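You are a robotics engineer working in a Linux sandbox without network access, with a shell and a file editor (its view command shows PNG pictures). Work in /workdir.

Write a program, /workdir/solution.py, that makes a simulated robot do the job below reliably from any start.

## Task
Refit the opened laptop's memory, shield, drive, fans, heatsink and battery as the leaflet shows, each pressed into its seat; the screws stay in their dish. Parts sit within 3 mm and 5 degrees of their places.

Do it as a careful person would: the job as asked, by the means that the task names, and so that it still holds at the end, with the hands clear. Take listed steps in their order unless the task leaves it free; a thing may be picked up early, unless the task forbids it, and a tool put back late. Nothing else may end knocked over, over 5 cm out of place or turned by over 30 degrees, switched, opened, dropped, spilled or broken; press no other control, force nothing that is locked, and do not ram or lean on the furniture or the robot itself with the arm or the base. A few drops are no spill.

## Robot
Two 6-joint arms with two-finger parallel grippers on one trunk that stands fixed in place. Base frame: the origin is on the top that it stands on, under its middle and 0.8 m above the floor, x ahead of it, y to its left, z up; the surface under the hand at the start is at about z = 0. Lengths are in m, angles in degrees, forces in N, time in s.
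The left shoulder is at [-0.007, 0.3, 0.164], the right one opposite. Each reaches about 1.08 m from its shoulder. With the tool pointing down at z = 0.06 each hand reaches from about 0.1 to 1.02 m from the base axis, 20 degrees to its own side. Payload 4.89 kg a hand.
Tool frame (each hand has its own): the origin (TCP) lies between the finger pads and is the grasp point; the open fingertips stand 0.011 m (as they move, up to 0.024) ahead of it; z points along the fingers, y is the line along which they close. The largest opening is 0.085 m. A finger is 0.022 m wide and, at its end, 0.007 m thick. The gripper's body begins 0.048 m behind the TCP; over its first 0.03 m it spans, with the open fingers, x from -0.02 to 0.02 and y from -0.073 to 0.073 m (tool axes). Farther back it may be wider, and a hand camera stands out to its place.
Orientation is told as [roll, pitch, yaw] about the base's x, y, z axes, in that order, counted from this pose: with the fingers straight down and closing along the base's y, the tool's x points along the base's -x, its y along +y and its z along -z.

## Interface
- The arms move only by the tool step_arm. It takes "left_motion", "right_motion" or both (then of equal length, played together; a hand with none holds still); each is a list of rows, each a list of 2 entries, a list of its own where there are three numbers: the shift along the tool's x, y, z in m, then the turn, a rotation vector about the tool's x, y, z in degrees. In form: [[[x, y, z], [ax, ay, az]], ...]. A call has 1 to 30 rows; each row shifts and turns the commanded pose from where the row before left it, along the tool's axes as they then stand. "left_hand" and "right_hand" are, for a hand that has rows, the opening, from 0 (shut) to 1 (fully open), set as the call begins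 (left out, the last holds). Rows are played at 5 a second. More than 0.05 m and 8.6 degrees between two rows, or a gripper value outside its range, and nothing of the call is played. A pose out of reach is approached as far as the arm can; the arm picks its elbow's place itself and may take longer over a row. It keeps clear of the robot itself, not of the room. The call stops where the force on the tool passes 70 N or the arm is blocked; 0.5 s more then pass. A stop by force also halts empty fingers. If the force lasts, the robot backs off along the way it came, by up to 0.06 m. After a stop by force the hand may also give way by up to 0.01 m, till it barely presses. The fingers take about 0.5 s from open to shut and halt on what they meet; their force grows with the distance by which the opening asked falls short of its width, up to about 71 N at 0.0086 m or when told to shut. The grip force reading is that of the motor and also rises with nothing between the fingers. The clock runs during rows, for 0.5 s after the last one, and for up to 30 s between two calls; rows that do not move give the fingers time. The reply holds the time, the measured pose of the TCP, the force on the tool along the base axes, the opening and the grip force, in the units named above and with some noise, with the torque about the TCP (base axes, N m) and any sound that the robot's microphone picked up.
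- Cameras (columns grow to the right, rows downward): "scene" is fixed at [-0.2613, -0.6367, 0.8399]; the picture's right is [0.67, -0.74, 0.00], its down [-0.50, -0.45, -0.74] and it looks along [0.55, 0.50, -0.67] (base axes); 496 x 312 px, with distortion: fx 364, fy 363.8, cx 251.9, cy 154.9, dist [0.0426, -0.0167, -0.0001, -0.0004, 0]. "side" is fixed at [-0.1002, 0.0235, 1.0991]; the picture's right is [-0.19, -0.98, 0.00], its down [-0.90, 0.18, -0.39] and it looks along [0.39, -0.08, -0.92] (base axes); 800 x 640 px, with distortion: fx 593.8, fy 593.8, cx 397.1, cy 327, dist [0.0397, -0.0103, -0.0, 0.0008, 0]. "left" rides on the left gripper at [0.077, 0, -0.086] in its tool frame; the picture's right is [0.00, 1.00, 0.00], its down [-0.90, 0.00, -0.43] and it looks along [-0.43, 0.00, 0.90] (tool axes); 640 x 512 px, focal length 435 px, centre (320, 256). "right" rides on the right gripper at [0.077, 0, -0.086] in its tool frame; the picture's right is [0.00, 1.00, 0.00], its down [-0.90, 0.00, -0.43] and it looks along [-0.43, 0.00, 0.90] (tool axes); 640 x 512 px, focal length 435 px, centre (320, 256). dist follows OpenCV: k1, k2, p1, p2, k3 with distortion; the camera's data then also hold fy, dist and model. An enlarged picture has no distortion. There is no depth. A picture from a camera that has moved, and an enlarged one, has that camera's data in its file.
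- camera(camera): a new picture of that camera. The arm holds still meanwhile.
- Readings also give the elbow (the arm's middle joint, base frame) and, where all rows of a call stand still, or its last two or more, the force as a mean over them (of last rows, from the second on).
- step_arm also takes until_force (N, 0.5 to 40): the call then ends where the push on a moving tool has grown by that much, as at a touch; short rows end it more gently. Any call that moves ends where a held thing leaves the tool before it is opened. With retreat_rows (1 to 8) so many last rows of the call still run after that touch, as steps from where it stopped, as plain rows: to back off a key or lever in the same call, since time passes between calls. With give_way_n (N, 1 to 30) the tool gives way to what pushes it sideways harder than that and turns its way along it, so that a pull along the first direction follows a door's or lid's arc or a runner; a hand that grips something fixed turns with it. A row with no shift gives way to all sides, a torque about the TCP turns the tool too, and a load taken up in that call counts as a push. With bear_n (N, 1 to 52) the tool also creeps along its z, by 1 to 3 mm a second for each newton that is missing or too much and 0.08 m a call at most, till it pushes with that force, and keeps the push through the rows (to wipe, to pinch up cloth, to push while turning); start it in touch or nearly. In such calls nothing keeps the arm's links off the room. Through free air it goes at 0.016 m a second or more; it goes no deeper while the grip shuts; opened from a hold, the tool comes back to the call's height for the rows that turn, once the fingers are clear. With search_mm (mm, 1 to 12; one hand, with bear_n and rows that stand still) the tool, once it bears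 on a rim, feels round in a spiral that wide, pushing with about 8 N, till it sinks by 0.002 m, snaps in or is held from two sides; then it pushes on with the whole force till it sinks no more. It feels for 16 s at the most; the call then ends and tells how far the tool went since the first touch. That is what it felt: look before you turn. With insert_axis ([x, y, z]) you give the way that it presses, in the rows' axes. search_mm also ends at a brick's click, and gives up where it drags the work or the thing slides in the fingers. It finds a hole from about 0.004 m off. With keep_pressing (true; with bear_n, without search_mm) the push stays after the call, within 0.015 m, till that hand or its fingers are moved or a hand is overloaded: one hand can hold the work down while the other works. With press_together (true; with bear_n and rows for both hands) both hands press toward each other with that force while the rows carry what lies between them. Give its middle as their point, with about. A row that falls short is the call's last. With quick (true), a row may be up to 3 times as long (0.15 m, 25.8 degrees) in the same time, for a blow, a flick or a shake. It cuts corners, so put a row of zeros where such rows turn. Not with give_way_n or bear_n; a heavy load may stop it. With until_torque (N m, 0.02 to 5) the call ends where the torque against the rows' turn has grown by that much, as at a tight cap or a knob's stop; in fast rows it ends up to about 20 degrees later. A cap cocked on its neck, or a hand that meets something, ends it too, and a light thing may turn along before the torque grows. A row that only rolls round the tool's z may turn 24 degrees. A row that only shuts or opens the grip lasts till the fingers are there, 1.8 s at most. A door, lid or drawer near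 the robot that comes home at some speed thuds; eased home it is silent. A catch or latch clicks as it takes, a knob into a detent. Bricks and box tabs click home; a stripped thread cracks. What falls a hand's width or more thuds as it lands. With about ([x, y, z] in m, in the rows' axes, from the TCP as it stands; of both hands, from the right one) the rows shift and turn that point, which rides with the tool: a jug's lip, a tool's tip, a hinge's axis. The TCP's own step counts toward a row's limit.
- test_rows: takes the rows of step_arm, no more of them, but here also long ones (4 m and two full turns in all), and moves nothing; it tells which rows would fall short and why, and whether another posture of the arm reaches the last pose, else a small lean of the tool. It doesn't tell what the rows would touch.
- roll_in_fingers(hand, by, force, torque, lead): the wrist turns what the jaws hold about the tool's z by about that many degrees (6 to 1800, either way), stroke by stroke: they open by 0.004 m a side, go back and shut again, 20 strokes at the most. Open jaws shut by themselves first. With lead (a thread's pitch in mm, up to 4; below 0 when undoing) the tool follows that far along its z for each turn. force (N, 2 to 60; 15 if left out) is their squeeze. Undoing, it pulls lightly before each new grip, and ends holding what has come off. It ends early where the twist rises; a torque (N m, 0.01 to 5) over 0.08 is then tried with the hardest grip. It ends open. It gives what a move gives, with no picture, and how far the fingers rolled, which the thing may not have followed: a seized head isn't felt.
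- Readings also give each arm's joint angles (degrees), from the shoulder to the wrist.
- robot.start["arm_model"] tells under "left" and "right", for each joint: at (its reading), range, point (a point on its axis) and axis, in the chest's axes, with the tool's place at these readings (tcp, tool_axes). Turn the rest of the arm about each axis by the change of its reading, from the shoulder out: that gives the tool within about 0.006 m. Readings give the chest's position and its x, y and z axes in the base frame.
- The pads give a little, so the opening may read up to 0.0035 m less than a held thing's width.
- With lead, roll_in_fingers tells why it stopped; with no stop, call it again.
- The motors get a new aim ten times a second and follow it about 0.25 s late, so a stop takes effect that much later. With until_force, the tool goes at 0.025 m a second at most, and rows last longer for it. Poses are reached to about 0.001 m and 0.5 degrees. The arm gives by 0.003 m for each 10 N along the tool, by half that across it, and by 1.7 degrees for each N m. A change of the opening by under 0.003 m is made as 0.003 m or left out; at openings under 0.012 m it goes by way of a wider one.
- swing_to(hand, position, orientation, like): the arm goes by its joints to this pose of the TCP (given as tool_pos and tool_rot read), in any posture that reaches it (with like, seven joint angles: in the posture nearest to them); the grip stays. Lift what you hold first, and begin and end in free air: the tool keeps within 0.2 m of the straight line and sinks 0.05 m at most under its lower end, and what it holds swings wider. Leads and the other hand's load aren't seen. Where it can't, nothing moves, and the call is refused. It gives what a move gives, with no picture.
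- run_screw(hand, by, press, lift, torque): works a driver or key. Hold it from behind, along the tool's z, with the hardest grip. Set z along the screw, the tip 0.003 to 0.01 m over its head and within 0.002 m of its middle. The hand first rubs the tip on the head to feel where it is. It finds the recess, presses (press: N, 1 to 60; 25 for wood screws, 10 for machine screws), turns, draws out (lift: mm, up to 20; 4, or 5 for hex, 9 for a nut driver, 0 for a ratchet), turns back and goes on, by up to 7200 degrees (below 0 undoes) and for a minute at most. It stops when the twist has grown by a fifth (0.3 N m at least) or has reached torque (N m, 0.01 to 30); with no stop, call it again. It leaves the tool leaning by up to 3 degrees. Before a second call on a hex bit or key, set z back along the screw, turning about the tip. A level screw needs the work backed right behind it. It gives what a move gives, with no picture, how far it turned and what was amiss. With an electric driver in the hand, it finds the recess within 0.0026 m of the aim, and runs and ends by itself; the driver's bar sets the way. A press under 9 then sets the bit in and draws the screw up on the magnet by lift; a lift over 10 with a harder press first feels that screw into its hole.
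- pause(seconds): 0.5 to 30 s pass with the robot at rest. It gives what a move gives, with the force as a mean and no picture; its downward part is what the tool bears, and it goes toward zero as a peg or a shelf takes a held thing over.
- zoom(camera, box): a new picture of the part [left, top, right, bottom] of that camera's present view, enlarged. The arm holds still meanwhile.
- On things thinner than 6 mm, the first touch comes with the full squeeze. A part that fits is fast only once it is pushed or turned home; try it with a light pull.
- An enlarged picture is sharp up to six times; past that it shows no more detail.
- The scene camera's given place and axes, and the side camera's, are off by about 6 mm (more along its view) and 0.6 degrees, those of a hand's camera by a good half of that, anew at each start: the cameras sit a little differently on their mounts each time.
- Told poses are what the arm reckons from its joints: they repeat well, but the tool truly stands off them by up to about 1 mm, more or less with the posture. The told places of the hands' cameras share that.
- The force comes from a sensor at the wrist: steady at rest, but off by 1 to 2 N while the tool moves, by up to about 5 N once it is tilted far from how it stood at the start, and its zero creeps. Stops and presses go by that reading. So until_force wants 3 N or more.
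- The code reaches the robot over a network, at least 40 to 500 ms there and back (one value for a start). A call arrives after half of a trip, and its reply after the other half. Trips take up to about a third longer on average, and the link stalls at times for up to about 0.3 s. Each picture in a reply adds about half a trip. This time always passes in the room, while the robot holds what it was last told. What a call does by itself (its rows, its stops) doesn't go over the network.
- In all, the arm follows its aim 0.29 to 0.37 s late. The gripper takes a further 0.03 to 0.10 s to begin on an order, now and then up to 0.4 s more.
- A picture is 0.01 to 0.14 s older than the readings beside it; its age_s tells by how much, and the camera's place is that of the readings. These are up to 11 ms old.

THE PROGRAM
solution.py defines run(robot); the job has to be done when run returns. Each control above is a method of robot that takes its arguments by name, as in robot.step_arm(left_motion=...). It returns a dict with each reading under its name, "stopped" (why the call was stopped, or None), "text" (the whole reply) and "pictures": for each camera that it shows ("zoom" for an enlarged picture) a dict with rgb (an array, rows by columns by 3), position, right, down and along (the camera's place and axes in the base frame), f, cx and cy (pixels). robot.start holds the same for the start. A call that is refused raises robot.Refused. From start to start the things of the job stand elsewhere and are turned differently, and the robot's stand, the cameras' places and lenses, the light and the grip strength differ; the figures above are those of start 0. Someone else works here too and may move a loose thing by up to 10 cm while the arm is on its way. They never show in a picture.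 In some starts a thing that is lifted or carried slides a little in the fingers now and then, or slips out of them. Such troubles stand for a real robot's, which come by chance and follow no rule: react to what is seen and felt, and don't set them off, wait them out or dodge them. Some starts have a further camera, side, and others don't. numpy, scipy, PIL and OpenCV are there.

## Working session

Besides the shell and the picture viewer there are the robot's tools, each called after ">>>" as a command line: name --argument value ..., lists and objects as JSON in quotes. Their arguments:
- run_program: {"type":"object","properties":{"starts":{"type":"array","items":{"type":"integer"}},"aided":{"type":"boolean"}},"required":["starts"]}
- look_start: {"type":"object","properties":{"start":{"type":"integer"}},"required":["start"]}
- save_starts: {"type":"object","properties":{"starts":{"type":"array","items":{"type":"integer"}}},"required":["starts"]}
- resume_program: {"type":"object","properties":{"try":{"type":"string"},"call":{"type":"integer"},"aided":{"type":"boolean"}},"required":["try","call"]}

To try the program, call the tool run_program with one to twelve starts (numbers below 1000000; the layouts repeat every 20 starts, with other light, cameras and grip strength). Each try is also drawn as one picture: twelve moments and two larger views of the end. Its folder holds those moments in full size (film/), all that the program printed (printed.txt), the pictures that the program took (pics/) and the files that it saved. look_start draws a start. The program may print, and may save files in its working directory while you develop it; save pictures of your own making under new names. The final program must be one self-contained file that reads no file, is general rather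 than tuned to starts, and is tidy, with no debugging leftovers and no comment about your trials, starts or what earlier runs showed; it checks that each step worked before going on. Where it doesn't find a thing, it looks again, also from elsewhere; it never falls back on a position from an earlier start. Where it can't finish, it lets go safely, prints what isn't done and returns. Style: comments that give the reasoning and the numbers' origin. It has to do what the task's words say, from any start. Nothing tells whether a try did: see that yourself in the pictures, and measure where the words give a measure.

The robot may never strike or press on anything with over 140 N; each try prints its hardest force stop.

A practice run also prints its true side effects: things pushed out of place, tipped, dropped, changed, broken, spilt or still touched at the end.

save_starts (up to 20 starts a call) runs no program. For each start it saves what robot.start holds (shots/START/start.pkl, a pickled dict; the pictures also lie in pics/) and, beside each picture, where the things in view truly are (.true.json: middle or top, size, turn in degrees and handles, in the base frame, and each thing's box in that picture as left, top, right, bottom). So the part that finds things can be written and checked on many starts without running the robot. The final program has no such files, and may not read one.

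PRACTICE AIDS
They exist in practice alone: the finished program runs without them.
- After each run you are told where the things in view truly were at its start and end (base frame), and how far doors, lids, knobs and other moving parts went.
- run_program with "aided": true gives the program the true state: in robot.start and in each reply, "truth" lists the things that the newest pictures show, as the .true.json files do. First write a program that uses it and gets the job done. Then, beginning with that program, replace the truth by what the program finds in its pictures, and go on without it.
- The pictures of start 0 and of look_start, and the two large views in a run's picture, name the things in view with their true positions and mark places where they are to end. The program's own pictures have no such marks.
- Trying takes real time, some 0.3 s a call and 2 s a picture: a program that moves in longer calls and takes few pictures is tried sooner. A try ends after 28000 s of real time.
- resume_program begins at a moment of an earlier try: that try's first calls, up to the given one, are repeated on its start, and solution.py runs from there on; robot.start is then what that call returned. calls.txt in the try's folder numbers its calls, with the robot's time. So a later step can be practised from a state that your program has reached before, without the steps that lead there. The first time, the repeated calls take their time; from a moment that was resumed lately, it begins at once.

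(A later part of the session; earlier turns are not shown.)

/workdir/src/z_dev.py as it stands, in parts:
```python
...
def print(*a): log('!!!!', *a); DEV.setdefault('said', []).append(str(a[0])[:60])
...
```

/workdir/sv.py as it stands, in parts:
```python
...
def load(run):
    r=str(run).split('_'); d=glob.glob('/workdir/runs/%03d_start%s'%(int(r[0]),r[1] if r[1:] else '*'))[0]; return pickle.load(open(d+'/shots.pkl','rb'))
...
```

```bash
cd /workdir && cat src/a_head.py src/c_vision.py && cat src/z_dev.py goon.py res.py mk.sh lg.sh
```

```text
import contextlib
import itertools
import re

import cv2
import numpy as np
from scipy import fft
from scipy.optimize import least_squares
from scipy.spatial.transform import Rotation

MM = 0.001
UP = np.array([0., 0., 1.])


class Trouble(Exception):
    """A step did not work; the message says how."""


class Slip(Trouble):
    """The robot ended a move because what it held seemed to leave the fingers."""


# ---------------------------------------------------------------- poses (4 x 4, metres, degrees)

def frame(position=(0, 0, 0), turn=(0, 0, 0)):
    """The pose with this origin, turned by this rotation vector."""
    pose = np.eye(4)
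    pose[:3, :3] = Rotation.from_rotvec(turn, degrees=True).as_matrix()
    pose[:3, 3] = position
    return pose


def level(position, yaw=0.):
    return frame(position, UP * yaw)


def leaning(position, yaw, lean, roll=0.):
    """A pose from the angles in which the robot tells its tool's orientation."""
    return frame(position, Rotation.from_euler('xyz', [roll, lean, yaw], degrees=True).as_rotvec(degrees=True))


def raised(pose, height):
    return frame(UP * height) @ pose


def inverse(pose):
    return np.linalg.inv(pose)


def carry(pose, points):
    return np.asarray(points, float) @ pose[:3, :3].T + pose[:3, 3]


def turn_of(pose):
    return Rotation.from_matrix(pose[:3, :3]).as_rotvec(degrees=True)


def yaw_of(pose):
    return np.degrees(np.arctan2(pose[1, 0], pose[0, 0]))


def tilt_of(pose):
    return np.degrees(np.arccos(min(1., pose[2, 2])))


def flat(pose):
    return level(pose[:3, 3], yaw_of(pose))


def wrap(angle):
    return (angle + 180) % 360 - 180


def tip_ahead(width):
    """How far the fingertips stand ahead of the TCP: they swing on 55 mm links (24 mm shut, 11 mm open)."""
    return np.sqrt(0.055 ** 2 - (width / 2 - 0.006) ** 2) - 0.0307


# ---------------------------------------------------------------- seeing

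class View:
    """A picture from a hand camera, in which drawings can be searched for and measured."""

    def __init__(self, picture, mount, hand, width):
        self.rgb = cv2.GaussianBlur(picture['rgb'].astype(np.float32), (0, 0), 0.7)
        self.slopes = [cv2.Sobel(self.rgb, -1, *way, scale=1 / 8) for way in ((1, 0), (0, 1))]
        # Most of a picture is plain, so its lower quartile of slopes is the camera's grain.
        self.faint = max(1.0, 3 * np.percentile(np.hypot(*self.slopes).mean(2), 25))
        axes = np.stack([picture['right'], picture['down'], picture['along']], 1)
        self.told = frame(picture['position'], Rotation.from_matrix(axes).as_rotvec(degrees=True))
        self.mount = mount  # the camera's true place on the hand; shared, so calibrating mends old views too
        self.focal = picture['f']
        self.centre = np.array([picture['cx'], picture['cy']]) - 0.5
        self.clear = np.zeros(self.rgb.shape[:2], np.uint8)
        self.clear[3:-3, 3:-3] = 1
        for side in (-1, 1):
            finger = [(x, side * y, z) for x in (-0.012, 0.012) for y in (width / 2, width / 2 + 0.008)
                      for z in (-tip_ahead(width), 0.02)]
            knuckle = [(x, side * y, 0.025) for x in (-0.015, 0.015) for y in (0.4 * width, width / 2 + 0.045)]
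            self.block(self.clear, cv2.convexHull(np.float32(self.pixels(hand, finger + knuckle)))[:, 0])

    @property
    def camera(self):
        return self.told @ self.mount

    def pixels(self, pose, points):
        seen = carry(inverse(self.camera) @ pose, points)
        return self.centre + self.focal * seen[..., :2] / np.maximum(seen[..., 2:], 0.01)

    @staticmethod
    def block(mask, corners):
        corners = [np.int32(np.round(corners))]
        cv2.fillPoly(mask, corners, 0)
        cv2.polylines(mask, corners, True, 0, 7)

    def mask(self, covers):
        """The pixels that neither the fingers nor the (drawing, pose) pairs in covers hide."""
        mask = self.clear.copy()
        for drawing, pose in covers:
            self.block(mask, self.pixels(pose, drawing.outline))
        return mask

    @staticmethod
    def sample(image, pixels, how=cv2.INTER_LINEAR):
        return cv2.remap(image, np.float32(pixels), None, how)

    def colours(self, pose, x0, x1, y0, y1):
        """Red, green and blue at 49 spots of a patch (mm) on a thing's top."""
        spots = np.stack(np.broadcast_arrays(np.linspace(x0, x1, 7)[None], np.linspace(y0, y1, 7)[:, None], 0), -1)
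        return self.sample(self.rgb, self.pixels(pose, spots * MM)).reshape(-1, 3) + 1

    def search(self, drawing, guess, radius, turn, covers=(), count=1):
        """The likeliest poses within radius and turn of the guess, best first.

        The picture is laid flat at the thing's height, and its edge directions are correlated with the
        drawing's. Clutter has no favourite direction and sums to nothing, whatever the light.
        """
        pixel = (self.camera[2, 3] - guess[2, 3]) / self.focal
        cell = max(pixel, np.clip(radius / 8, drawing.size / 120, max(drawing.size / 40, 0.002)))
        half, span, fine = int(drawing.size / cell) + 2, int(radius / cell) + 1, round(cell / pixel)
        cells = 2 * (half + span) + 1
        axis = ((np.arange(cells * fine) + 0.5) / fine - cells / 2) * cell
        grid = np.stack(np.broadcast_arrays(axis[None], axis[:, None], np.median(drawing.points[:, 2])), -1)
        pixels = self.pixels(level(guess[:3, 3]), grid)
        flat = self.sample(self.rgb, pixels)
        slope = cv2.Sobel(flat, -1, 1, 0, scale=1 / 8) + 1j * cv2.Sobel(flat, -1, 0, 1, scale=1 / 8)
        power = (abs(slope) ** 2).mean(2) + (2 * self.faint) ** 2
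        maps = np.dstack([slope.mean(2) / np.sqrt(power), (slope ** 2).mean(2) / power]).view(np.float32)
        maps *= self.sample(self.mask(covers), pixels, cv2.INTER_NEAREST)[..., None]
        maps = cv2.GaussianBlur(cv2.resize(maps, (cells, cells), interpolation=cv2.INTER_AREA), (0, 0), 0.6)
        size = [fft.next_fast_len(cells)] * 2
        spectra = fft.fft2(maps.view(np.complex64).transpose(2, 0, 1), size)

        steps = int(np.radians(turn) * drawing.size / (1.5 * cell)) + 1
        yaws = np.linspace(-turn, turn, 2 * steps + 1)
        best, best_yaw = np.zeros((2, 2 * span + 1, 2 * span + 1))
        for yaw in yaws:
            axes = (level((0, 0, 0), yaw) @ guess)[:3, :3]
            spots = np.round(drawing.points @ axes[:2].T / cell).astype(int) + half
            outward = drawing.normals @ (axes[0] + 1j * axes[1])
            wanted = np.c_[-drawing.tones * outward, (drawing.tones == 0) * outward ** 2]
            pattern = np.zeros((2, 2 * half + 1, 2 * half + 1), np.complex64)
            np.add.at(pattern, (slice(None), spots[:, 1], spots[:, 0]), wanted.T)
            score = fft.ifft2((spectra * fft.fft2(pattern, size).conj()).sum(0)).real[:2 * span + 1, :2 * span + 1]
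            best_yaw[score > best] = yaw
            best = np.maximum(best, score)

        poses = []
        while len(poses) < count and best.max() > 0:
            row, column = np.unravel_index(best.argmax(), best.shape)
            pose = level((0, 0, 0), best_yaw[row, column]) @ guess
            pose[:3, 3] = guess[:3, 3] + cell * np.array([column - span, row - span, 0])
            # A wide search is coarse, too coarse to start a fit from.
            poses += self.search(drawing, pose, 2 * cell, 2 * (yaws[1] - yaws[0]), covers) if span > 16 else [pose]
            cv2.circle(best, (int(column), int(row)), 8, 0, -1)
        return poses

    def anywhere(self, drawing, height, count):
        """The likeliest poses in the whole picture, for a thing at about this height."""
        eye, way = self.camera[:3, 3], self.camera[:3, :3] @ [0, -0.2, 1]
        return self.search(drawing, level(eye + way * (height - eye[2]) / way[2]), 0.75 * eye[2], 180, count=count)

    def match(self, drawing, pose, reach, mask):
        """Looks across each drawn edge, reach pixels either way, for the edge in the picture.

        Gives the drawn points in sight, where each is seen, the way across it, and which were found.
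        """
        points = drawing.points.copy()
        eye = (inverse(pose) @ self.camera)[:3, 3]
        # Where a side wall faces the camera, the outline that shows is its lower edge.
        points[:, 2] -= drawing.walls * (((eye - points) * drawing.normals).sum(1) > 0)
        pixels = self.pixels(pose, points)
        sight = self.sample(mask, pixels[None], cv2.INTER_NEAREST)[0] > 0
        points, pixels, tones = points[sight], pixels[sight], drawing.tones[sight, None]
        if not sight.any():
            return points, pixels, pixels, sight[sight]
        along = self.pixels(pose, points + MM * np.cross(UP, drawing.normals[sight])) - pixels
        along /= np.linalg.norm(along, axis=1, keepdims=True)
        across = along[:, ::-1] * [-1, 1]
        offsets = np.arange(-reach - 1., reach + 2)
        rungs = pixels[:, None] + offsets[:, None] * across[:, None]
        slopes = np.stack([sum(self.sample(image, rungs + k * along[:, None], cv2.INTER_CUBIC) for k in (-2, 0, 2))
                           for image in self.slopes], -1) / 3
        rise, crosswise = (np.einsum('nkcd,nd->nkc', slopes, way) for way in (across, along))
        strength = np.where(tones, -tones * rise.mean(2), np.sqrt((rise ** 2).mean(2)))
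        before, here, after = strength[:, :-2], strength[:, 1:-1], strength[:, 2:]
        peaks = (here > before) & (here >= after) & (here > self.faint + 2 * abs(crosswise[:, 1:-1]).mean(2))
        merit = peaks * np.sqrt(abs(here)) * np.exp(-(offsets[1:-1] / (reach + 1)) ** 2)
        pick = np.arange(len(points)), merit.argmax(1)
        bend = np.minimum(before - 2 * here + after, -1e-6)[pick]
        shift = offsets[1:-1][pick[1]] + np.clip(0.5 * (before - after)[pick] / bend, -0.5, 0.5)
        return points, pixels + shift[:, None] * across, across, merit[pick] > 0


def fit(drawing, guess, views, covers=(), play=(0.002, 1.), whole=0.2):
    """Refines a pose by least squares over the edges; gives it with the share of them that fit.

    play is how far height (m) and tilt (degrees) are expected to differ from the guess. A few edges fit
    anywhere, so the share is counted out of at least the part whole of the drawing, in sight or not.
    """
    spread = [0.02, 0.02, play[0], play[1], play[1], 20.]
    masks = [view.mask(covers) for view in views]

    def posed(x):
        return guess @ frame(*np.split(x * spread, 2))

    def misses(x):
        pose = posed(x)
        return np.concatenate([((view.pixels(pose, points) - seen) * across).sum(1)[found]
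                               for view, (points, seen, across, found) in zip(views, matches)])

    def costs(x):
        # Stray edges count less and less; neighbouring points err together, so ten count as one.
        miss = misses(x) / (0.3 * reach)
        return np.r_[miss / (1 + miss ** 2) ** 0.4 / np.sqrt(10), x]

    x = np.zeros(6)
    for reach in (6, 4, 3, 2, 2):
        matches = [view.match(drawing, posed(x), reach, mask) for view, mask in zip(views, masks)]
        x = least_squares(costs, x, method='lm', max_nfev=50).x
    in_sight = sum(len(match[0]) for match in matches)
    return posed(x), (abs(misses(x)) < 1).sum() / max(in_sight, whole * len(drawing.points) * len(views))


def locate(drawing, guess, views, radius, turn, covers=(), **options):
    """The best fit near the guess, and its share: from the guess itself and from what a search turns up."""
    starts = [guess] + views[-1].search(drawing, guess, radius, turn, covers, count=2)
    return max((fit(drawing, start, views, covers, **options) for start in starts), key=lambda found: found[1])




# ======================================================================== development only
import pickle, time as _time, traceback
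np.set_printoptions(precision=2, suppress=True, linewidth=170)
DEV = dict(n=0, link=None, shots={}, states={}, cpu=0)
NAMES = {id(v): k for k, v in list(globals().items()) if isinstance(v, Drawing)}
def ps(T): return 'None' if T is None else '(%.2f %.2f %.2f | %.2f %.2f %.2f)' % (*T[:3, 3] * 1000, *turn_of(T))
import builtins
def log(*a):
    with open('log.txt', 'a') as f: builtins.print('%3d %6.1f' % (DEV['n'], DEV['link'].now['time_s'] if DEV['link'] else 0), *a, file=f)
def print(*a): log('!!!!', *a); DEV.setdefault('said', []).append(str(a[0])[:60])
def _wrap(owner, name, after):
    old = getattr(owner, name) if not isinstance(owner, dict) else owner[name]
    def new(*a, **k):
        r = old(*a, **k); after(r, *a, **k); return r
    if isinstance(owner, dict): owner[name] = new
    else: setattr(owner, name, new)
def _call(r, link, name, **k):
    if DEV.get('job'): DEV['states'][DEV['n']] = snapshot(DEV['job'])
    DEV['n'] += 1; DEV['link'] = link; DEV['truth'] = r.get('truth') or DEV.get('truth')
    notes = [l[:90] for l in r['text'].split('\n') if l.startswith(('heard', 'stopped'))]
    if name == 'step_arm':
        h = 'left' if 'left_motion' in k else 'right'
        if notes or 'bear_n' in k or 'until_force' in k or (h + '_hand' in k and not np.any(k[h + '_motion'])):
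            T = leaning(r[h + '_tool_pos'], *r[h + '_tool_rot'][::-1])
            log('   ', h, {x: round(v, 3) for x, v in k.items() if isinstance(v, (int, float))}, 'tip', carry(T, -UP * tip_ahead(r[h + '_grip_width'])) * 1000, r[h + '_tool_rot'],
                'F', r[h + '_contact_force'], 'w', r[h + '_grip_width'], r[h + '_grasp_force'], [n[:22] + n[30:62] if n.startswith('stopped in') else n for n in notes] or '')
    if name == 'camera':
        DEV['pic'] = r['pictures'][k['camera']]
_wrap(Link, 'call', _call)
_wrap(Job, '__init__', lambda r, job, robot: DEV.update(job=job, link=job.link))
BY = {p.name: p for p in PARTS}
def snapshot(job):
    return pickle.dumps(dict(laptop=job.laptop, places={p.name: T for p, T in job.places.items()}, seated={p.name: T for p, T in job.seated.items()},
        arm=job.arm.name, arms={a.name: (a.mount, a.calibrated) for a in job.arms}))
def restore(robot, state, n):
    robot.start.setdefault('arm_model', {h: dict(point=[[0.06, y, -0.1639]]) for h, y in (('left', 0.42), ('right', -0.42))})
    job, s = Job(robot), pickle.loads(state); DEV['n'] = n
    job.laptop = s['laptop']; job.places = {BY[k]: T for k, T in s['places'].items()}; job.seated = {BY[k]: T for k, T in s['seated'].items()}
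    for a in job.arms:
        a.mount[:], a.calibrated = s['arms'][a.name]
        if a.name == s['arm']: job.arm = a
    return job
def truth(*names):
    for t in DEV['truth'] or []:
        if any(n in t['name'] for n in names) and 'blue' not in t['name']: log('   TRUE', t['name'], t['centre'], t.get('yaw'), t.get('tilt'), t.get('foot_top_z'))
def _look(v, arm):
    v.n = DEV['n']
    DEV['shots'][v.n] = dict(jpg=cv2.imencode('.png', DEV['pic']['rgb'])[1], cam={k: x for k, x in DEV['pic'].items() if k != 'rgb'}, arm=arm.name, hand=arm.pose, width=arm.width, mount=arm.mount.copy(), truth=DEV['truth'], fits=[])
_wrap(Arm, 'look', _look)
def _locate(r, drawing, guess, views, radius, turn, covers=(), **k):
    log('  locate', NAMES[id(drawing)], [v.n for v in views], ps(r[0]), '%.2f' % r[1], 'moved', ps(inverse(guess) @ r[0]))
    for v in views: DEV['shots'][v.n]['fits'].append(dict(name=NAMES[id(drawing)], pose=r[0], share=r[1], guess=guess, views=[v.n for v in views], covers=[(NAMES[id(d)], T) for d, T in covers], options=k, radius=radius, turn=turn))
_wrap(globals(), 'locate', _locate)
_wrap(Bench, 'spot_laptop', lambda r, job, v: log('  spot laptop', v.n, ps(r)))
_sp = Bench.spot_part
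def _spot(part, v):
    r = _sp(part, v); log('  spot', part.name, v.n, ps(r)); return r
Bench.spot_part = staticmethod(_spot)
_wrap(Bench, 'calibrate', lambda r, job, g: log('calibrated', r, job.arm.name, ps(job.arm.mount), 'laptop', ps(job.laptop)))
_wrap(Job, 'sight_both', lambda r, job, part, held: log(' offset', part.name, ps(job.offset(part, job.arm.pose @ r)), 'held', ps(r)))
_wrap(Job, 'inspect', lambda r, job, part: (log(' INSPECT', part.name, job.arm.name, ps(r[1])), truth(TRUE[part.name])))
_wrap(Job, 'refit', lambda r, job, part: log('==== SEATED', part.name, ps(inverse(part.seat) @ job.seated[part])))
TRUE = {'memory': 'memory module', 'drive': 'teal ssd', 'shield': 'shield', 'brown fan': 'brown cool', 'black fan': 'black cool', 'heatsink': 'heatsink', 'battery': 'laptop battery'}
for _n in ('press', 'slide', 'pick', 'place'):
    def _pre(old, n=_n):
        def new(job, part, *a): log('>>', n, part.name); return old(job, part, *a)
        return new
    setattr(Job, _n, _pre(getattr(Job, _n)))
def peek(job, name, point, yaw, lean, dist=0.14, k=3):
    arm = job.arm; P = carry(job.laptop, np.multiply(point, MM))
    pose = leaning((0, 0, 0), yaw, lean); pose[:3, 3] = P - carry(pose, CAMERA + dist * np.array([0.24, 0, -0.97]))
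    if not arm.reaches(pose): log('peek out of reach', name); return
    arm.travel(pose, 0.06, OPEN); v = arm.look(); u = v.pixels(np.eye(4), P)
    box = [int(u[0] - 320 / k), int(u[1] - 256 / k), int(u[0] + 320 / k), int(u[1] + 256 / k)]
    cv2.imwrite('z_%s.png' % name, job.link.call('zoom', camera=arm.name, box=box)['pictures']['zoom']['rgb'][..., ::-1])
def probe(job, point, yaw=0, forces=(8,), back=True):
    arm = job.arm; goal = level(carry(job.laptop, np.multiply(point, MM)) + UP * tip_ahead(0), yaw_of(job.laptop) + yaw)
    arm.travel(raised(goal, 0.02), 0.06, 0); arm.descend(raised(goal, 0.006)); arm.lower(0.012); z = [arm.tip[2] * 1000]; h = len(job.link.sounds)
    done = []
    for f in forces:
        arm.push(f) if f <= 52 else arm.rows([arm.row(-UP * MM)] * 4 + [STILL] * 4); z.append(arm.tip[2] * 1000); z.append('F%.0f' % arm.read('contact_force')[2]); new = job.link.sounds[h:]; z += new; h = len(job.link.sounds)
        if new[-1:] == ['snap']: break
        done.append(f)
    for f in [x for x in done[::-1] if x < 50] + [2]:
        arm.push(f); z.append(arm.tip[2] * 1000); z += job.link.sounds[h:]; h = len(job.link.sounds)
    arm.shift(UP * 0.02, 0.005); log('PROBE', point, ['%.2f' % x if not isinstance(x, str) else x for x in z], job.link.sounds[h:])
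def drag(job, point, ways, yaw=0, force=6):
    arm = job.arm; goal = level(carry(job.laptop, np.multiply(point, MM)) + UP * tip_ahead(0), yaw_of(job.laptop) + yaw)
    arm.travel(raised(goal, 0.02), 0.06, 0); arm.descend(raised(goal, 0.006)); arm.lower(0.012); t0 = arm.tip; out = []
    for w in [(0, 0)] + ways + [None]:
        if w is None: arm.push(2)
        else: arm.rows([arm.row(np.multiply((*w, 0), MM))] + [STILL] * 3, **arm.bearing(force))
        d = (arm.tip - t0) * 1000; F = arm.read('contact_force'); out.append('%.1f,%.1f z%.2f F%.1f,%.1f,%.0f' % (d[0], d[1], arm.tip[2] * 1000, *F))
    arm.shift(UP * 0.02, 0.005); log('PROBE drag', point, ' | '.join(out))
def pinch(job, spot, width, ways, force=4, z=0.014):
    arm = job.arm; P = flat(job.places[BY['heatsink']]); p = carry(P, np.multiply((*spot, 0), MM)); p[2] = z + tip_ahead(width * MM)
    goal = level(p, yaw_of(P) + 90)
    arm.travel(raised(goal, 0.02), 0.06, (width + 5) * MM); arm.descend(raised(goal, 0.006)); arm.descend(goal); arm.fingers((width - 3) * MM); t0 = arm.tip; out = ['w %.1f g %.0f off %s' % (arm.width * 1000, arm.read('grasp_force'), (arm.pose - goal)[:3, 3] * 1000)]
    for w in [(0, 0)] + ways + [None]:
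        if w is None: arm.push(1.5)
        else: arm.rows([arm.row(np.multiply((*w, 0), MM))] + [STILL] * 3, **arm.bearing(force))
        d = (arm.tip - t0) * 1000; F = arm.read('contact_force'); out.append('%.1f,%.1f z%.2f F%.1f,%.1f,%.0f' % (d[0], d[1], arm.tip[2] * 1000, *F))
    arm.fingers(arm.width + 0.003); arm.shift(UP * 0.02, 0.005); log('PROBE pinch', spot, ' | '.join(out))
def height(job, pts, yaw=0):
    arm = job.arm; out = []
    for i, point in enumerate(pts):
        goal = level(carry(job.laptop, np.multiply((*point, 19), MM)) + UP * tip_ahead(0), yaw_of(job.laptop) + yaw)
        arm.travel(goal, 0.06, 0) if i == 0 else arm.move(goal, stride=0.015)
        arm.lower(0.014); t = carry(inverse(job.laptop), arm.tip) * 1000; out.append('%.0f,%.0f: %.1f' % (t[0], t[1], arm.tip[2] * 1000)); arm.shift(UP * (0.02 - arm.tip[2]))
    log('PROBE h', yaw, ' | '.join(out))
_run = run
def run(robot):
    t = _time.time()
    try:
        globals().get('dev_run', _run)(robot)
    except Exception:
        log(traceback.format_exc(limit=-4)); builtins.print(traceback.format_exc(limit=0)[-150:])
    DEV['states'][DEV['n']] = snapshot(DEV['job'])
    pickle.dump(DEV['shots'], open('shots.pkl', 'wb')); pickle.dump(DEV['states'], open('states.pkl', 'wb'))
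    job = DEV['job']
    builtins.print('real %.0f s; %d troubles; ' % (_time.time() - t, len(DEV.get('said', []))) + ''.join(x[0] for x in job.link.sounds), len(job.seated), 'seated')

def dev_run(robot):
    job = Job(robot); job.begin()
    for part in PARTS:
        try: job.refit(part)
        except Trouble as t: print(t)
# res.py RUN CALL < body : builds solution.py that goes on from that call with the job's state
import sys,pickle,glob,os,textwrap
r,call=sys.argv[1].split('_'),int(sys.argv[2]); d=glob.glob('/workdir/runs/%03d_start%s'%(int(r[0]),r[1] if r[1:] else '*'))[0]
st=pickle.load(open(d+'/states.pkl','rb'))[call]
open('/workdir/extra.py','w').write('\ndef dev_run(robot):\n    job = restore(robot, %r, %d); arm = job.arm\n'%(st,call)+textwrap.indent(sys.stdin.read(),'    '))
os.system('/workdir/mk.sh dev extra.py'); print(os.path.relpath(d,'/workdir'),call)
#!/bin/sh
# mk.sh            final program;  mk.sh dev [extra.py]  with logging
cd /workdir
cat src/a_head.py src/b_draw0.py src/b_draw1.py src/c_vision.py src/d_arm.py src/e_job.py > solution.py
[ -n "$1" ] && cat src/z_dev.py $2 >> solution.py
python3 -c "import solution"
#!/bin/sh
# lg.sh RUN_startS [from] [to] : the main lines of the log;  with V=1 also the moves
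f=$(ls /workdir/runs/*$1/log.txt)
if [ -n "$V" ]; then pat="  locate "; else pat="  locate \|TRUE\| tip \[\| offset "; fi
( [ -n "$L" ] && cat $f || grep -v "$pat" $f; [ -z "$V" ] && grep "heard\|blocked" $f ) | sort -n -s -k1,1 | awk -v a=${2:-0} -v b=${3:-99999} '$1+0>=a && $1+0<=b' | sed 's/^ *\([0-9]*\) *[0-9.]* */\1 /; s/ROW[0-9]*he force on the tool changed by*/touch/; s/stopped in row [0-9]* (.\{0,8\}he force on the tool changed by*/touch/; s/  */ /g; s/{.until_force.: 3.5}/dn/' | cut -c1-170
```

```bash
cd /workdir && cat src/b_draw0.py src/b_draw1.py; ls runs | tail -20; ls shots; ls start0/pics
```

```text
# ---------------------------------------------------------------- drawings of the things

BRIGHT, DARK, EITHER = 1, -1, 0  # the inside of an edge against what lies outside it


def line(corners, z, tone=EITHER, wall=0., inset=0.):
    """Edge samples (mm) along corners that run anticlockwise round the inside; wall is the drop outside."""
    corners = np.c_[corners, np.full(len(corners), z)]
    rows = []
    for a, b in zip(corners, corners[1:]):
        length = np.linalg.norm(b - a)
        way = (b - a) / length
        outward = np.cross(way, UP)
        count = max(1, round((length - 2) / 1.5) + 1)
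        for s in np.linspace(1, length - 1, count):  # 1.5 mm apart, and clear of the blurred corners
            rows.append([*(a + s * way - inset * outward), *outward, tone, wall])
    return rows


def box(x0, x1, y0, y1, z, tone=EITHER, wall=0.):
    return line([(x0, y0), (x1, y0), (x1, y1), (x0, y1), (x0, y0)], z, tone, wall)


def ring(x, y, r, z, tone=EITHER):
    angles = np.linspace(0, 2 * np.pi, max(12, round(4 * r)), endpoint=False)
    return [[x + r * c, y + r * s, z, c, s, 0, tone, 0] for c, s in zip(np.cos(angles), np.sin(angles))]


def fan(corners):
    """A fan's dark housing, the paler top plate just inside that, and the hub."""
    return [line(corners, 0, DARK, 6), line(corners, 0, BRIGHT, inset=0.9), ring(0, 0, 13.1, -0.5, BRIGHT)]


class Drawing:
    """The edges by which a thing is known, and the outline of what it covers."""

    def __init__(self, edges, outline=None):
        rows = np.concatenate(edges)
        self.points, self.normals = rows[:, :3] * MM, rows[:, 3:6]
        self.tones, self.walls = rows[:, 6], rows[:, 7] * MM
        self.size = np.linalg.norm(self.points, axis=1).max()
        flat = cv2.convexHull(np.float32(rows[:, :2]))[:, 0] if outline is None else np.array(outline)
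        self.outline = np.c_[flat, np.zeros(len(flat))] * MM


# All in mm, measured from pictures of the things themselves. The laptop's origin is on the bench under its
# middle, x from the hinges to the battery bay, y to the left. A part's origin is on its top face, and its axes
# are the laptop's once it is seated.
LAPTOP = Drawing([
    # memory bed and its pad, processors, a strip between them, the drive's socket
    box(-96.3, -53.3, -7.8, 67.5, 9.9, BRIGHT), box(-76.8, -60.9, -0.1, 59.8, 10, DARK),
    box(-41.9, -17.7, 14.1, 51.2, 9.7), box(-69.4, -42.2, -59.8, -32.7, 9.6),
    box(-72.1, -39.7, -12.8, -11.5, 10.6, BRIGHT), box(-123, -99.8, 35.7, 40.6, 13.7, DARK, 4),
    # screw bosses and screws
    *(ring(x, y, 2.3, 12, BRIGHT) for x, y in (
        (-13.2, 58.7), (-10.2, 21.8), (-45.6, -5.5), (-27.7, -50.7), (-56.5, -79.4), (-76.4, -31),
        (-70.4, 130), (13.7, -140.6), (-8.4, -76.9), (-110.9, -44.4))),
    ring(13.8, 11.8, 4.3, 10.5, BRIGHT), ring(13.4, -63.9, 4.1, 10.6, BRIGHT), ring(-70.6, 109.5, 3.6, 10.4, BRIGHT),
    # chips and plugs
    box(-5.1, 2.4, 70.7, 78, 10.2, DARK), box(-3.4, 3.7, -34.4, -27.2, 10.2, DARK),
    box(-5.7, 0.7, -12.4, -6.5, 10.3, DARK), box(-19.7, -13.8, -70.7, -65.5, 10.2, DARK),
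    box(-114.3, -107.1, 54.7, 62.1, 10.2, DARK), box(8.8, 15.1, 50.5, 68.5, 11.8, DARK, 2),
    box(1.1, 6.6, -71.8, -64.4, 11.7, DARK, 2),
    # ribbon cables
    line([(21, 17.1), (58, 16.5)], 8.8, BRIGHT), line([(58, 27.6), (21, 27.8)], 8.9, BRIGHT),
    line([(40.5, 88), (40.7, 155)], 8.3, BRIGHT), line([(34.4, 155), (34.1, 88)], 8.3, BRIGHT),
    line([(54.9, -159.5), (55, -87.4), (41, -88)], 8.7, BRIGHT), line([(30, -20.6), (61, -20.6)], 8.7, BRIGHT),
    # labels and brackets
    box(46.5, 58.6, -13.3, -1, 8.8, BRIGHT), box(82.4, 93.7, -162, -151.8, 8.5, BRIGHT),
    box(77.7, 87.5, 11.3, 21.6, 8.7, BRIGHT), box(51.2, 61.4, -85.6, -64.7, 8, BRIGHT),
    box(-120.4, -108.6, -81.9, -65.5, 11.3, BRIGHT), box(-101.6, -98.3, 71.7, 97, 11.7, BRIGHT),
    box(16.5, 29.1, -163.8, -137.3, 9.6, BRIGHT), line([(32.6, 132), (32.1, 159.7), (19.6, 159.5)], 9.1, BRIGHT),
    box(63.3, 84.9, 160.6, 165.6, 11.4, BRIGHT), box(-111.7, -103.2, -100.2, -91.3, 12.5, BRIGHT),
    # the right hinge with its screws, and the corner beside it
    line([(-95.6, -121.2), (-112.8, -120.7), (-112.4, -155.2), (-101.9, -155), (-101.1, -136)], 11.1),
    ring(-107.1, -137.3, 1.9, 11.9, BRIGHT), ring(-104, -131.2, 1.5, 11.6, DARK), ring(-109.5, -144.1, 1.5, 11.6, DARK),
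    box(-109.9, -105, -169.2, -164, 10.1, DARK), box(-100.2, -94.7, -139.1, -135.3, 11.2, BRIGHT),
    line([(-83, -175), (-83.1, -165.3), (-96, -165.3), (-96.1, -175)], 13.6),
    # where the green board meets the dark film and the fan bays
    line([(14.2, 98.6), (6.6, 91.3), (-0.5, 86.3), (-8.8, 82.9), (-5.6, 62.7), (3.2, 46), (4.1, -1), (-13.7, -1.8),
          (-14, -12.1), (-21, -11.3), (-26.1, -50.1), (-25.3, -77.4), (-13.4, -78.4), (-3.2, -81.4), (5, -86.6),
          (11.4, -93.7)], 9.9, BRIGHT),
    line([(-90.2, -155.8), (-91.6, -115.2), (-93.7, -38.1), (-98.1, -37.1), (-97.8, 33.2)], 9.9, BRIGHT),
], outline=[(-127, -181), (127, -181), (127, 181), (-127, 181)])

MEMORY = Drawing([  # board, label, chip, contacts
    line([(-15, -33.8), (15, -33.8), (15, 33.8), (-15, 33.8)], 0, EITHER, 0.8), box(-3.6, 7.6, -14, 27, 0.9, BRIGHT),
    box(-3.9, 8.2, -29.7, -18, 0.8, DARK), box(-15, -12, -32.6, 32.6, 0, BRIGHT)])

DRIVE = Drawing([  # board, sticker, contacts, gilt notch
    box(-10.9, 10.9, -40, 40, 0, EITHER, 0.8), box(3.1, 8.5, -37.2, -31.9, 0, BRIGHT),
    line([(-9.5, 37.6), (10, 37.6)], 0, BRIGHT), line([(4, -40), (2.9, -37), (0, -35.8), (-2.9, -37), (-4, -40)], 0, BRIGHT)])

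SHIELD = Drawing([  # can, printed mark
    box(-20.9, 20.9, -37, 37, 0, EITHER, 4), box(-20.8, 20.8, -36.9, 36.9, 0),
    line([(2, -8.7), (8, -9.7), (7.9, -5.4), (2.8, -4.2), (2, -8.7)], 0, DARK)])

BROWN_FAN = Drawing(fan([
    (32.9, 32.9), (-49.5, 31.2), (-50.2, 2.6), (-48.4, -9.2), (-43.7, -18.9), (-37.3, -26.7), (-28, -33),
    (-18.2, -36.2), (-7, -37.4), (4.3, -36.2), (14.8, -32.3), (23.7, -26.2), (29.7, -18.7), (33.2, -10.3),
    (34.1, -2.3), (32.7, 6.3), (29.6, 12.4)]))

BLACK_FAN = Drawing(fan([
    (31, -17.6), (33.9, -12.4), (35.1, -4.4), (34.7, 4.2), (32.5, 13.5), (26.8, 24.4), (19.8, 30.8), (7.7, 35.6),
    (-4.5, 37.8), (-16.5, 36.8), (-28, 33.3), (-37.7, 26.7), (-45.1, 17.8), (-49.8, 7.8), (-51.2, -1.2),
    (-50.1, -10.9), (-50.4, -32), (32, -34.1)]))

HEATSINK = Drawing([
    # pipes and fins
    line([(-33.7, 164.1), (-40.6, 158.8), (-45.8, 151.4), (-48.5, 142), (-48.8, 109.8), (-46.4, 101.5), (-41.7, 94.1),
          (-9.4, 67.6)], -0.6, DARK, 1.5),
    line([(1, 72), (-35.1, 101.4), (-39, 109.7), (-38.8, 139.2)], -0.6, DARK, 1.5),
    line([(-52.7, -70), (-52, -140.2), (-47.7, -151.8), (-40.6, -160.3), (-32.6, -165.2)], -0.7, DARK, 1.5),
    line([(-32.7, -145.6), (-35.3, -139.3), (-36.4, -74.4), (-34.8, -69.9)], -0.4, DARK, 1.5),
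    line([(-30.8, 151.6), (49, 153)], -0.3, DARK, 5), line([(56.3, 152.6), (56.5, 170.6)], 0.2, DARK),
    line([(55.2, -168), (55.2, -155)], 0.3, DARK),
    # the pipes' flat tops, which still show inside the dark laptop
    line([(8.5, 69.2), (10.2, -14.9), (8.8, -21.3), (4.6, -26.9), (-42.8, -55.2), (-48.7, -61.6), (-51.6, -70),
          (-51, -136.9), (-49, -146.8), (-41.7, -157.9), (-29.8, -165.6)], -0.6, BRIGHT),
    line([(-46.1, -85.5), (-46.3, -70.5), (-43.7, -63.5), (-38.9, -58.9), (7.7, -31), (13.2, -24.5), (15.8, -16.4),
          (14.3, 69.2)], -0.4, BRIGHT),
    line([(-12.5, -49), (-35.3, -62), (-40.7, -67.4), (-42.6, -74.7), (-42.3, -85.5)], -0.5, BRIGHT),
    line([(-28.6, -150.4), (-34.2, -144.7), (-36.5, -137.1), (-37.5, -73.3), (-34.8, -67.5), (-9.9, -53.1)],
         -0.4, BRIGHT),
    line([(50.4, -162.9), (-23.1, -161.4)], -0.9, BRIGHT), line([(50.4, -154.3), (-23.1, -152.9)], -0.8, BRIGHT),
    line([(50.8, 171.7), (-22, 167.2)], 0.3, BRIGHT),
    # plates and spring arms
    line([(-7.3, 64.7), (-10.4, 55.5), (-8.7, 2)], -2.3, DARK, 0.5),
    line([(-4.2, -10.5), (-35, -11.7), (-35.2, -25.4)], -2.6, DARK, 0.5),
    line([(-42.6, -35.2), (-56.6, -35.5), (-55.9, -67.5)], -2.2, DARK, 0.5),
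    line([(-14.9, -76.8), (-3.6, -61.9), (8.2, -53.8)], -1.6, DARK, 0.5),
    line([(12.9, -54), (13.3, -61.7), (29, -61.6), (29.6, -12.9), (21.8, -12.8)], -2.3, DARK, 0.5),
    line([(21.9, 0), (40.8, 0.6), (40.8, 47.4), (19.9, 46.5)], -2.3, DARK, 0.5),
    line([(19.7, 64.2), (19.2, 73.9), (2.8, 72.5)], -2.3, DARK, 0.5),
    # label, black pads, copper ring
    box(-48.6, -38.3, -137.6, -86.3, 0.7, BRIGHT), box(-6.5, -1.5, -17.5, -10.7, -1.9, DARK),
    box(-42.8, -37.5, 139.1, 145, 0, DARK), ring(27.6, 23.4, 3.5, -1, BRIGHT),
], outline=[(57, 176), (-34, 176), (-49, 145), (-49, 103), (-10, 66), (-11, -10), (-35, -11), (-57, -35), (-53, -145),
            (-33, -178), (57, -178), (57, -146), (-35, -143), (-35, -72), (-19, -82), (12, -58), (30, -62), (30, 0),
            (41, 0), (41, 47), (20, 74), (1, 73), (-38, 106), (-38, 148), (57, 151)])

BATTERY = Drawing([  # body, label, plug
    box(-31, 31, -142, 142, 0, DARK, 6), box(-15.3, 15.1, -130.3, -93.5, 0, BRIGHT),
    box(-57.3, -52.9, 54.8, 70.8, -2.7, BRIGHT),
], outline=[(31, 142), (-31, 142), (-31, 71), (-58, 71), (-58, 53), (-31, 53), (-31, -142), (31, -142)])


032_start4
033_start4
034_start4
035_start0
035_start12
035_start2
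036_start12
037_start12
038_start12
039_start12
040_start12
041_start12
042_start12
043_start12
044_start12
045_start12
046_start12
047_start12
048_start12
049_start12
0
1
10
11
12
13
14
15
16
17
18
19
2
3
4
5
6
7
8
9
000_left.json
000_left.png
000_right.json
000_right.png
000_scene.json
000_scene.png
000_side.json
000_side.png
```

View /workdir/start0/pics/000_side.png

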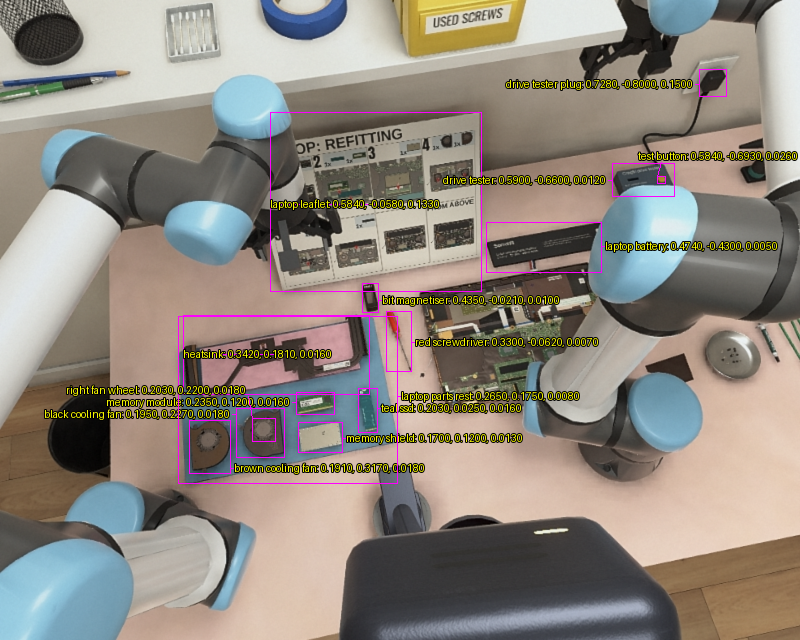

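```bash
cd /workdir && ./lg.sh 035_start2 | head -150; ls runs/035_start2 runs/035_start2/film
```

```text
9 spot laptop 9 None
11 spot laptop 11 (301.54 296.91 4.67 | 0.12 -0.17 0.05)
17 calibrated True left (5.09 -2.68 3.52 | 0.12 -0.11 -0.03) laptop (298.74 300.91 0.01 | 0.00 0.00 0.06)
17 spot memory 11 None
17 spot memory 9 None
19 spot memory 19 (227.92 733.35 15.65 | 0.37 -0.04 -0.58)
23 INSPECT memory left (2.98 401.86 4.63 | 0.17 -0.07 -0.57)
23 >> pick memory
36 >> place memory
75 calibrated True right (0.46 2.24 4.52 | -0.16 -0.07 -0.01) laptop (299.11 301.28 0.01 | 0.00 0.00 0.20)
79 INSPECT memory right (0.32 -0.12 1.13 | 0.21 0.05 -0.23)
79 >> press memory
87 right {'bear_n': 50} tip [228.4 331.24 12.73] [0.1, 0.0, -0.1] F [-6.1, -17.9, 52.0] w 0.0 49.7 ['heard: snap']
93 INSPECT memory right (0.16 -0.07 -0.02 | 0.36 0.15 -0.15)
93 ==== SEATED memory (0.16 -0.07 -0.02 | 0.36 0.15 -0.15)
93 spot drive 19 None
93 spot drive 11 None
93 spot drive 9 None
103 spot drive 103 (195.44 637.32 16.16 | 0.72 0.04 89.44)
107 INSPECT drive left (8.51 341.37 3.91 | 0.31 0.11 89.30)
107 >> pick drive
117 >> place drive
119 !!!! drive: the left hand did not arrive: out of reach
132 spot drive 132 (194.87 638.12 16.46 | 0.09 0.19 89.54)
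136 INSPECT drive left (7.79 341.61 3.98 | 0.32 0.97 89.33)
136 >> pick drive
147 >> place drive
149 !!!! drive: the left hand did not arrive: out of reach
162 spot drive 162 (194.03 637.97 16.57 | 0.04 0.08 89.73)
166 INSPECT drive left (6.91 341.24 4.18 | 0.43 1.03 89.51)
166 >> pick drive
179 >> place drive
181 !!!! drive: the left hand did not arrive: out of reach
194 spot drive 194 (192.27 638.01 16.10 | 0.31 0.23 89.35)
198 INSPECT drive left (5.63 341.73 3.93 | 0.48 0.91 89.09)
198 >> pick drive
211 >> place drive
213 !!!! drive: the left hand did not arrive: out of reach
225 spot drive 225 (191.14 638.26 16.15 | 0.11 0.10 89.35)
229 INSPECT drive left (4.53 341.99 4.07 | 0.33 0.82 89.04)
229 >> pick drive
242 >> place drive
244 !!!! drive: the left hand did not arrive: out of reach
257 spot drive 257 (191.28 639.08 16.49 | -0.02 0.00 88.85)
261 INSPECT drive left (4.61 342.51 4.22 | 0.63 1.27 88.40)
261 >> pick drive
270 >> place drive
272 !!!! drive: the left hand did not arrive: out of reach
285 spot drive 285 (191.84 638.53 16.62 | -0.16 0.00 88.67)
289 INSPECT drive left (5.04 341.93 4.32 | 0.45 1.11 88.34)
289 >> pick drive
298 >> place drive
300 !!!! drive: the left hand did not arrive: out of reach
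312 spot drive 312 (190.46 638.38 16.31 | 0.10 0.22 88.46)
316 INSPECT drive left (3.82 341.88 3.97 | 0.08 0.31 88.24)
316 >> pick drive
325 >> place drive
327 !!!! drive: the left hand did not arrive: out of reach
340 spot drive 340 (189.95 638.30 16.21 | 0.17 0.20 88.69)
344 INSPECT drive left (3.20 341.82 3.80 | 0.17 0.37 88.53)
344 >> pick drive
355 >> place drive
357 !!!! drive: the left hand did not arrive: out of reach
369 spot drive 369 (191.22 638.12 16.66 | 0.10 0.18 88.56)
373 INSPECT drive left (4.38 341.74 4.16 | 0.82 1.41 88.39)
373 >> pick drive
386 >> place drive
388 !!!! drive: the left hand did not arrive: out of reach
401 spot drive 401 (190.82 638.65 16.01 | 0.22 0.20 88.29)
405 INSPECT drive left (4.10 341.97 3.85 | 0.32 0.47 88.18)
405 >> pick drive
414 >> place drive
416 !!!! drive: the left hand did not arrive: out of reach
428 spot drive 428 (190.51 638.13 16.65 | 0.06 0.12 88.42)
432 INSPECT drive left (3.61 341.37 4.05 | 0.17 0.74 88.31)
432 >> pick drive
443 >> place drive
445 !!!! drive: the left hand did not arrive: out of reach
458 spot drive 458 (190.23 638.63 16.17 | 0.10 0.19 88.21)
462 INSPECT drive left (3.53 342.14 4.26 | 0.60 1.02 87.92)
462 >> pick drive
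473 >> place drive
475 !!!! drive: the left hand did not arrive: out of reach
487 spot drive 487 (189.66 638.77 16.24 | 0.25 0.12 88.04)
491 INSPECT drive left (2.86 342.10 3.94 | 0.42 0.95 87.89)
491 >> pick drive
500 >> place drive
502 !!!! drive: the left hand did not arrive: out of reach
508 !!!! the drive is not seated
508 spot shield 487 (163.28 733.01 15.49 | 0.07 1.27 -0.48)
513 INSPECT shield left (-59.32 401.99 1.40 | 0.05 -0.59 -0.68)
513 >> pick shield
523 >> place shield
525 !!!! shield: the shield is not between the fingers
533 spot shield 533 (165.24 718.47 16.09 | 0.80 1.67 -1.11)
537 INSPECT shield left (-57.64 387.98 1.64 | 0.12 -0.26 -1.07)
537 >> pick shield
547 >> place shield
549 !!!! shield: the shield is not between the fingers
557 spot shield 557 (178.81 656.17 20.54 | -1.75 0.91 0.96)
561 INSPECT shield left (-44.49 323.99 4.84 | -14.87 -0.18 3.20)
561 >> pick shield
570 >> place shield
572 !!!! shield: the left hand did not arrive: out of reach
579 !!!! shield: the left hand did not arrive: out of reach
582 !!!! shield: the left hand did not arrive: out of reach
585 !!!! shield: the left hand did not arrive: out of reach
588 !!!! shield: the left hand did not arrive: out of reach
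591 !!!! shield: the left hand did not arrive: out of reach
594 !!!! shield: the left hand did not arrive: out of reach
597 !!!! shield: the left hand did not arrive: out of reach
600 !!!! shield: the left hand did not arrive: out of reach
603 !!!! shield: the left hand did not arrive: out of reach
606 !!!! shield: the left hand did not arrive: out of reach
609 !!!! shield: the left hand did not arrive: out of reach
611 !!!! the shield is not seated
611 spot brown fan 557 None
611 spot brown fan 533 None
611 spot brown fan 487 None
611 spot brown fan 458 None
611 spot brown fan 428 None
611 spot brown fan 401 None
611 spot brown fan 369 None
611 spot brown fan 340 None
611 spot brown fan 312 None
611 spot brown fan 285 None
611 spot brown fan 257 None
611 spot brown fan 225 None
611 spot brown fan 194 None
611 spot brown fan 162 None
611 spot brown fan 132 None
611 spot brown fan 103 (198.26 932.65 19.48 | 0.36 0.29 -0.46)
612 !!!! brown fan: the left hand did not arrive: out of reach
614 spot brown fan 557 None
614 spot brown fan 533 None
614 spot brown fan 487 None
614 spot brown fan 458 None
614 spot brown fan 428 None
614 spot brown fan 401 None
614 spot brown fan 369 None
614 spot brown fan 340 None
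614 spot brown fan 312 None
614 spot brown fan 285 None
614 spot brown fan 257 None
614 spot brown fan 225 None
614 spot brown fan 194 None
614 spot brown fan 162 None
614 spot brown fan 132 None
614 spot brown fan 103 (198.26 932.65 19.48 | 0.36 0.29 -0.46)
615 !!!! brown fan: the left hand did not arrive: out of reach
runs/035_start2:
calls.txt
film
film.png
log.txt
pics
printed.txt
shots.pkl
solution.py
states.pkl

runs/035_start2/film:
00_0s.png
01_60s.png
02_96s.png
03_162s.png
04_261s.png
05_406s.png
06_560s.png
07_766s.png
08_944s.png
09_1193s.png
10_1393s.png
11_1654s.png
```

```bash
cd /workdir && sed -n 112,124p runs/035_start2/calls.txt | cut -c1-700; echo; sed -n 330,342p runs/035_start0/calls.txt | cut -c1-600; python3 - <<'E'
import pickle
s=pickle.load(open('shots/2/start.pkl','rb'))
print(s['arm_model']); print(s['chest position'])
E
```

```text
112 216.4 s step_arm
113 219.6 s step_arm
114 221.1 s step_arm
115 222.8 s step_arm
116 224.3 s step_arm
117 224.3 s camera
118 225.6 s step_arm
119 228.1 s step_arm
120 229.2 s step_arm
121 231.8 s step_arm
122 233.1 s step_arm
123 235.5 s step_arm
124 237.0 s step_arm

330 656.6 s camera
331 659.2 s step_arm
332 660.5 s step_arm
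333 660.9 s camera
334 663.9 s step_arm
335 665.4 s step_arm
336 667.3 s step_arm
337 668.5 s step_arm
338 670.0 s step_arm
339 671.2 s step_arm
340 672.3 s step_arm
341 674.1 s step_arm
342 675.3 s step_arm
{'left': {'at': [-72.48, 7.04, 0.0, 91.54, 98.43, 89.98, -72.56], 'range': [[-170.0, 170.0], [-95.0, 112.0], [0.0, 0.0], [2.0, 164.0], [-66.0, 273.0], [-170.0, 170.0], [-175.0, 175.0]], 'point': [[0.06, 0.42, 0.0], [0.1916, 0.3785, 0.0], [0.1916, 0.3785, 0.0], [0.0824, 0.4676, 0.4218], [0.1991, 0.8372, 0.3633], [0.3202, 0.799, 0.3633], [0.3502, 0.8941, 0.2631]], 'axis': [[0.0, 0.0, -1.0], [-0.9536, 0.3011, 0.0], [0.0, 0.0, 0.0], [-0.9536, 0.3011, 0.0], [0.9536, -0.3011, 0.0], [0.3011, 0.9536, -0.0027], [0.0005, 0.0026, 1.0]], 'slides': [False, False, False, False, False, False, False], 'tcp': [0.3502, 0.8937, 0.121], 'tool_axes': [[-1.0, 0.0014, 0.0005], [0.0014, 1.0, -0.0026], [-0.0005, -0.0026, -1.0]]}, 'right': {'at': [40.33, 6.91, 0.0, 85.63, 92.59, 89.99, 40.36], 'range': [[-170.0, 170.0], [-95.0, 112.0], [0.0, 0.0], [2.0, 164.0], [-66.0, 273.0], [-170.0, 170.0], [-175.0, 175.0]], 'point': [[0.06, -0.42, 0.0], [-0.0293, -0.3148, 0.0], [-0.0293, -0.3148, 0.0], [0.0944, -0.3816, 0.4219], [0.393, -0.1281, 0.4046], [0.3108, -0.0313, 0.4046], [0.3871, 0.0335, 0.3047]], 'axis': [[0.0, 0.0, 1.0], [-0.6472, 0.7623, 0.0], [0.0, 0.0, 0.0], [-0.6472, 0.7623, 0.0], [0.6472, -0.7623, 0.0], [-0.7623, -0.6472, -0.001], [0.0006, 0.0007, -1.0]], 'slides': [False, False, False, False, False, False, False], 'tcp': [0.3872, 0.0336, 0.1626], 'tool_axes': [[-1.0, 0.0004, -0.0006], [0.0004, 1.0, 0.0007], [0.0006, 0.0007, -1.0]]}}
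[-0.0001, 0.0, 0.164]
```

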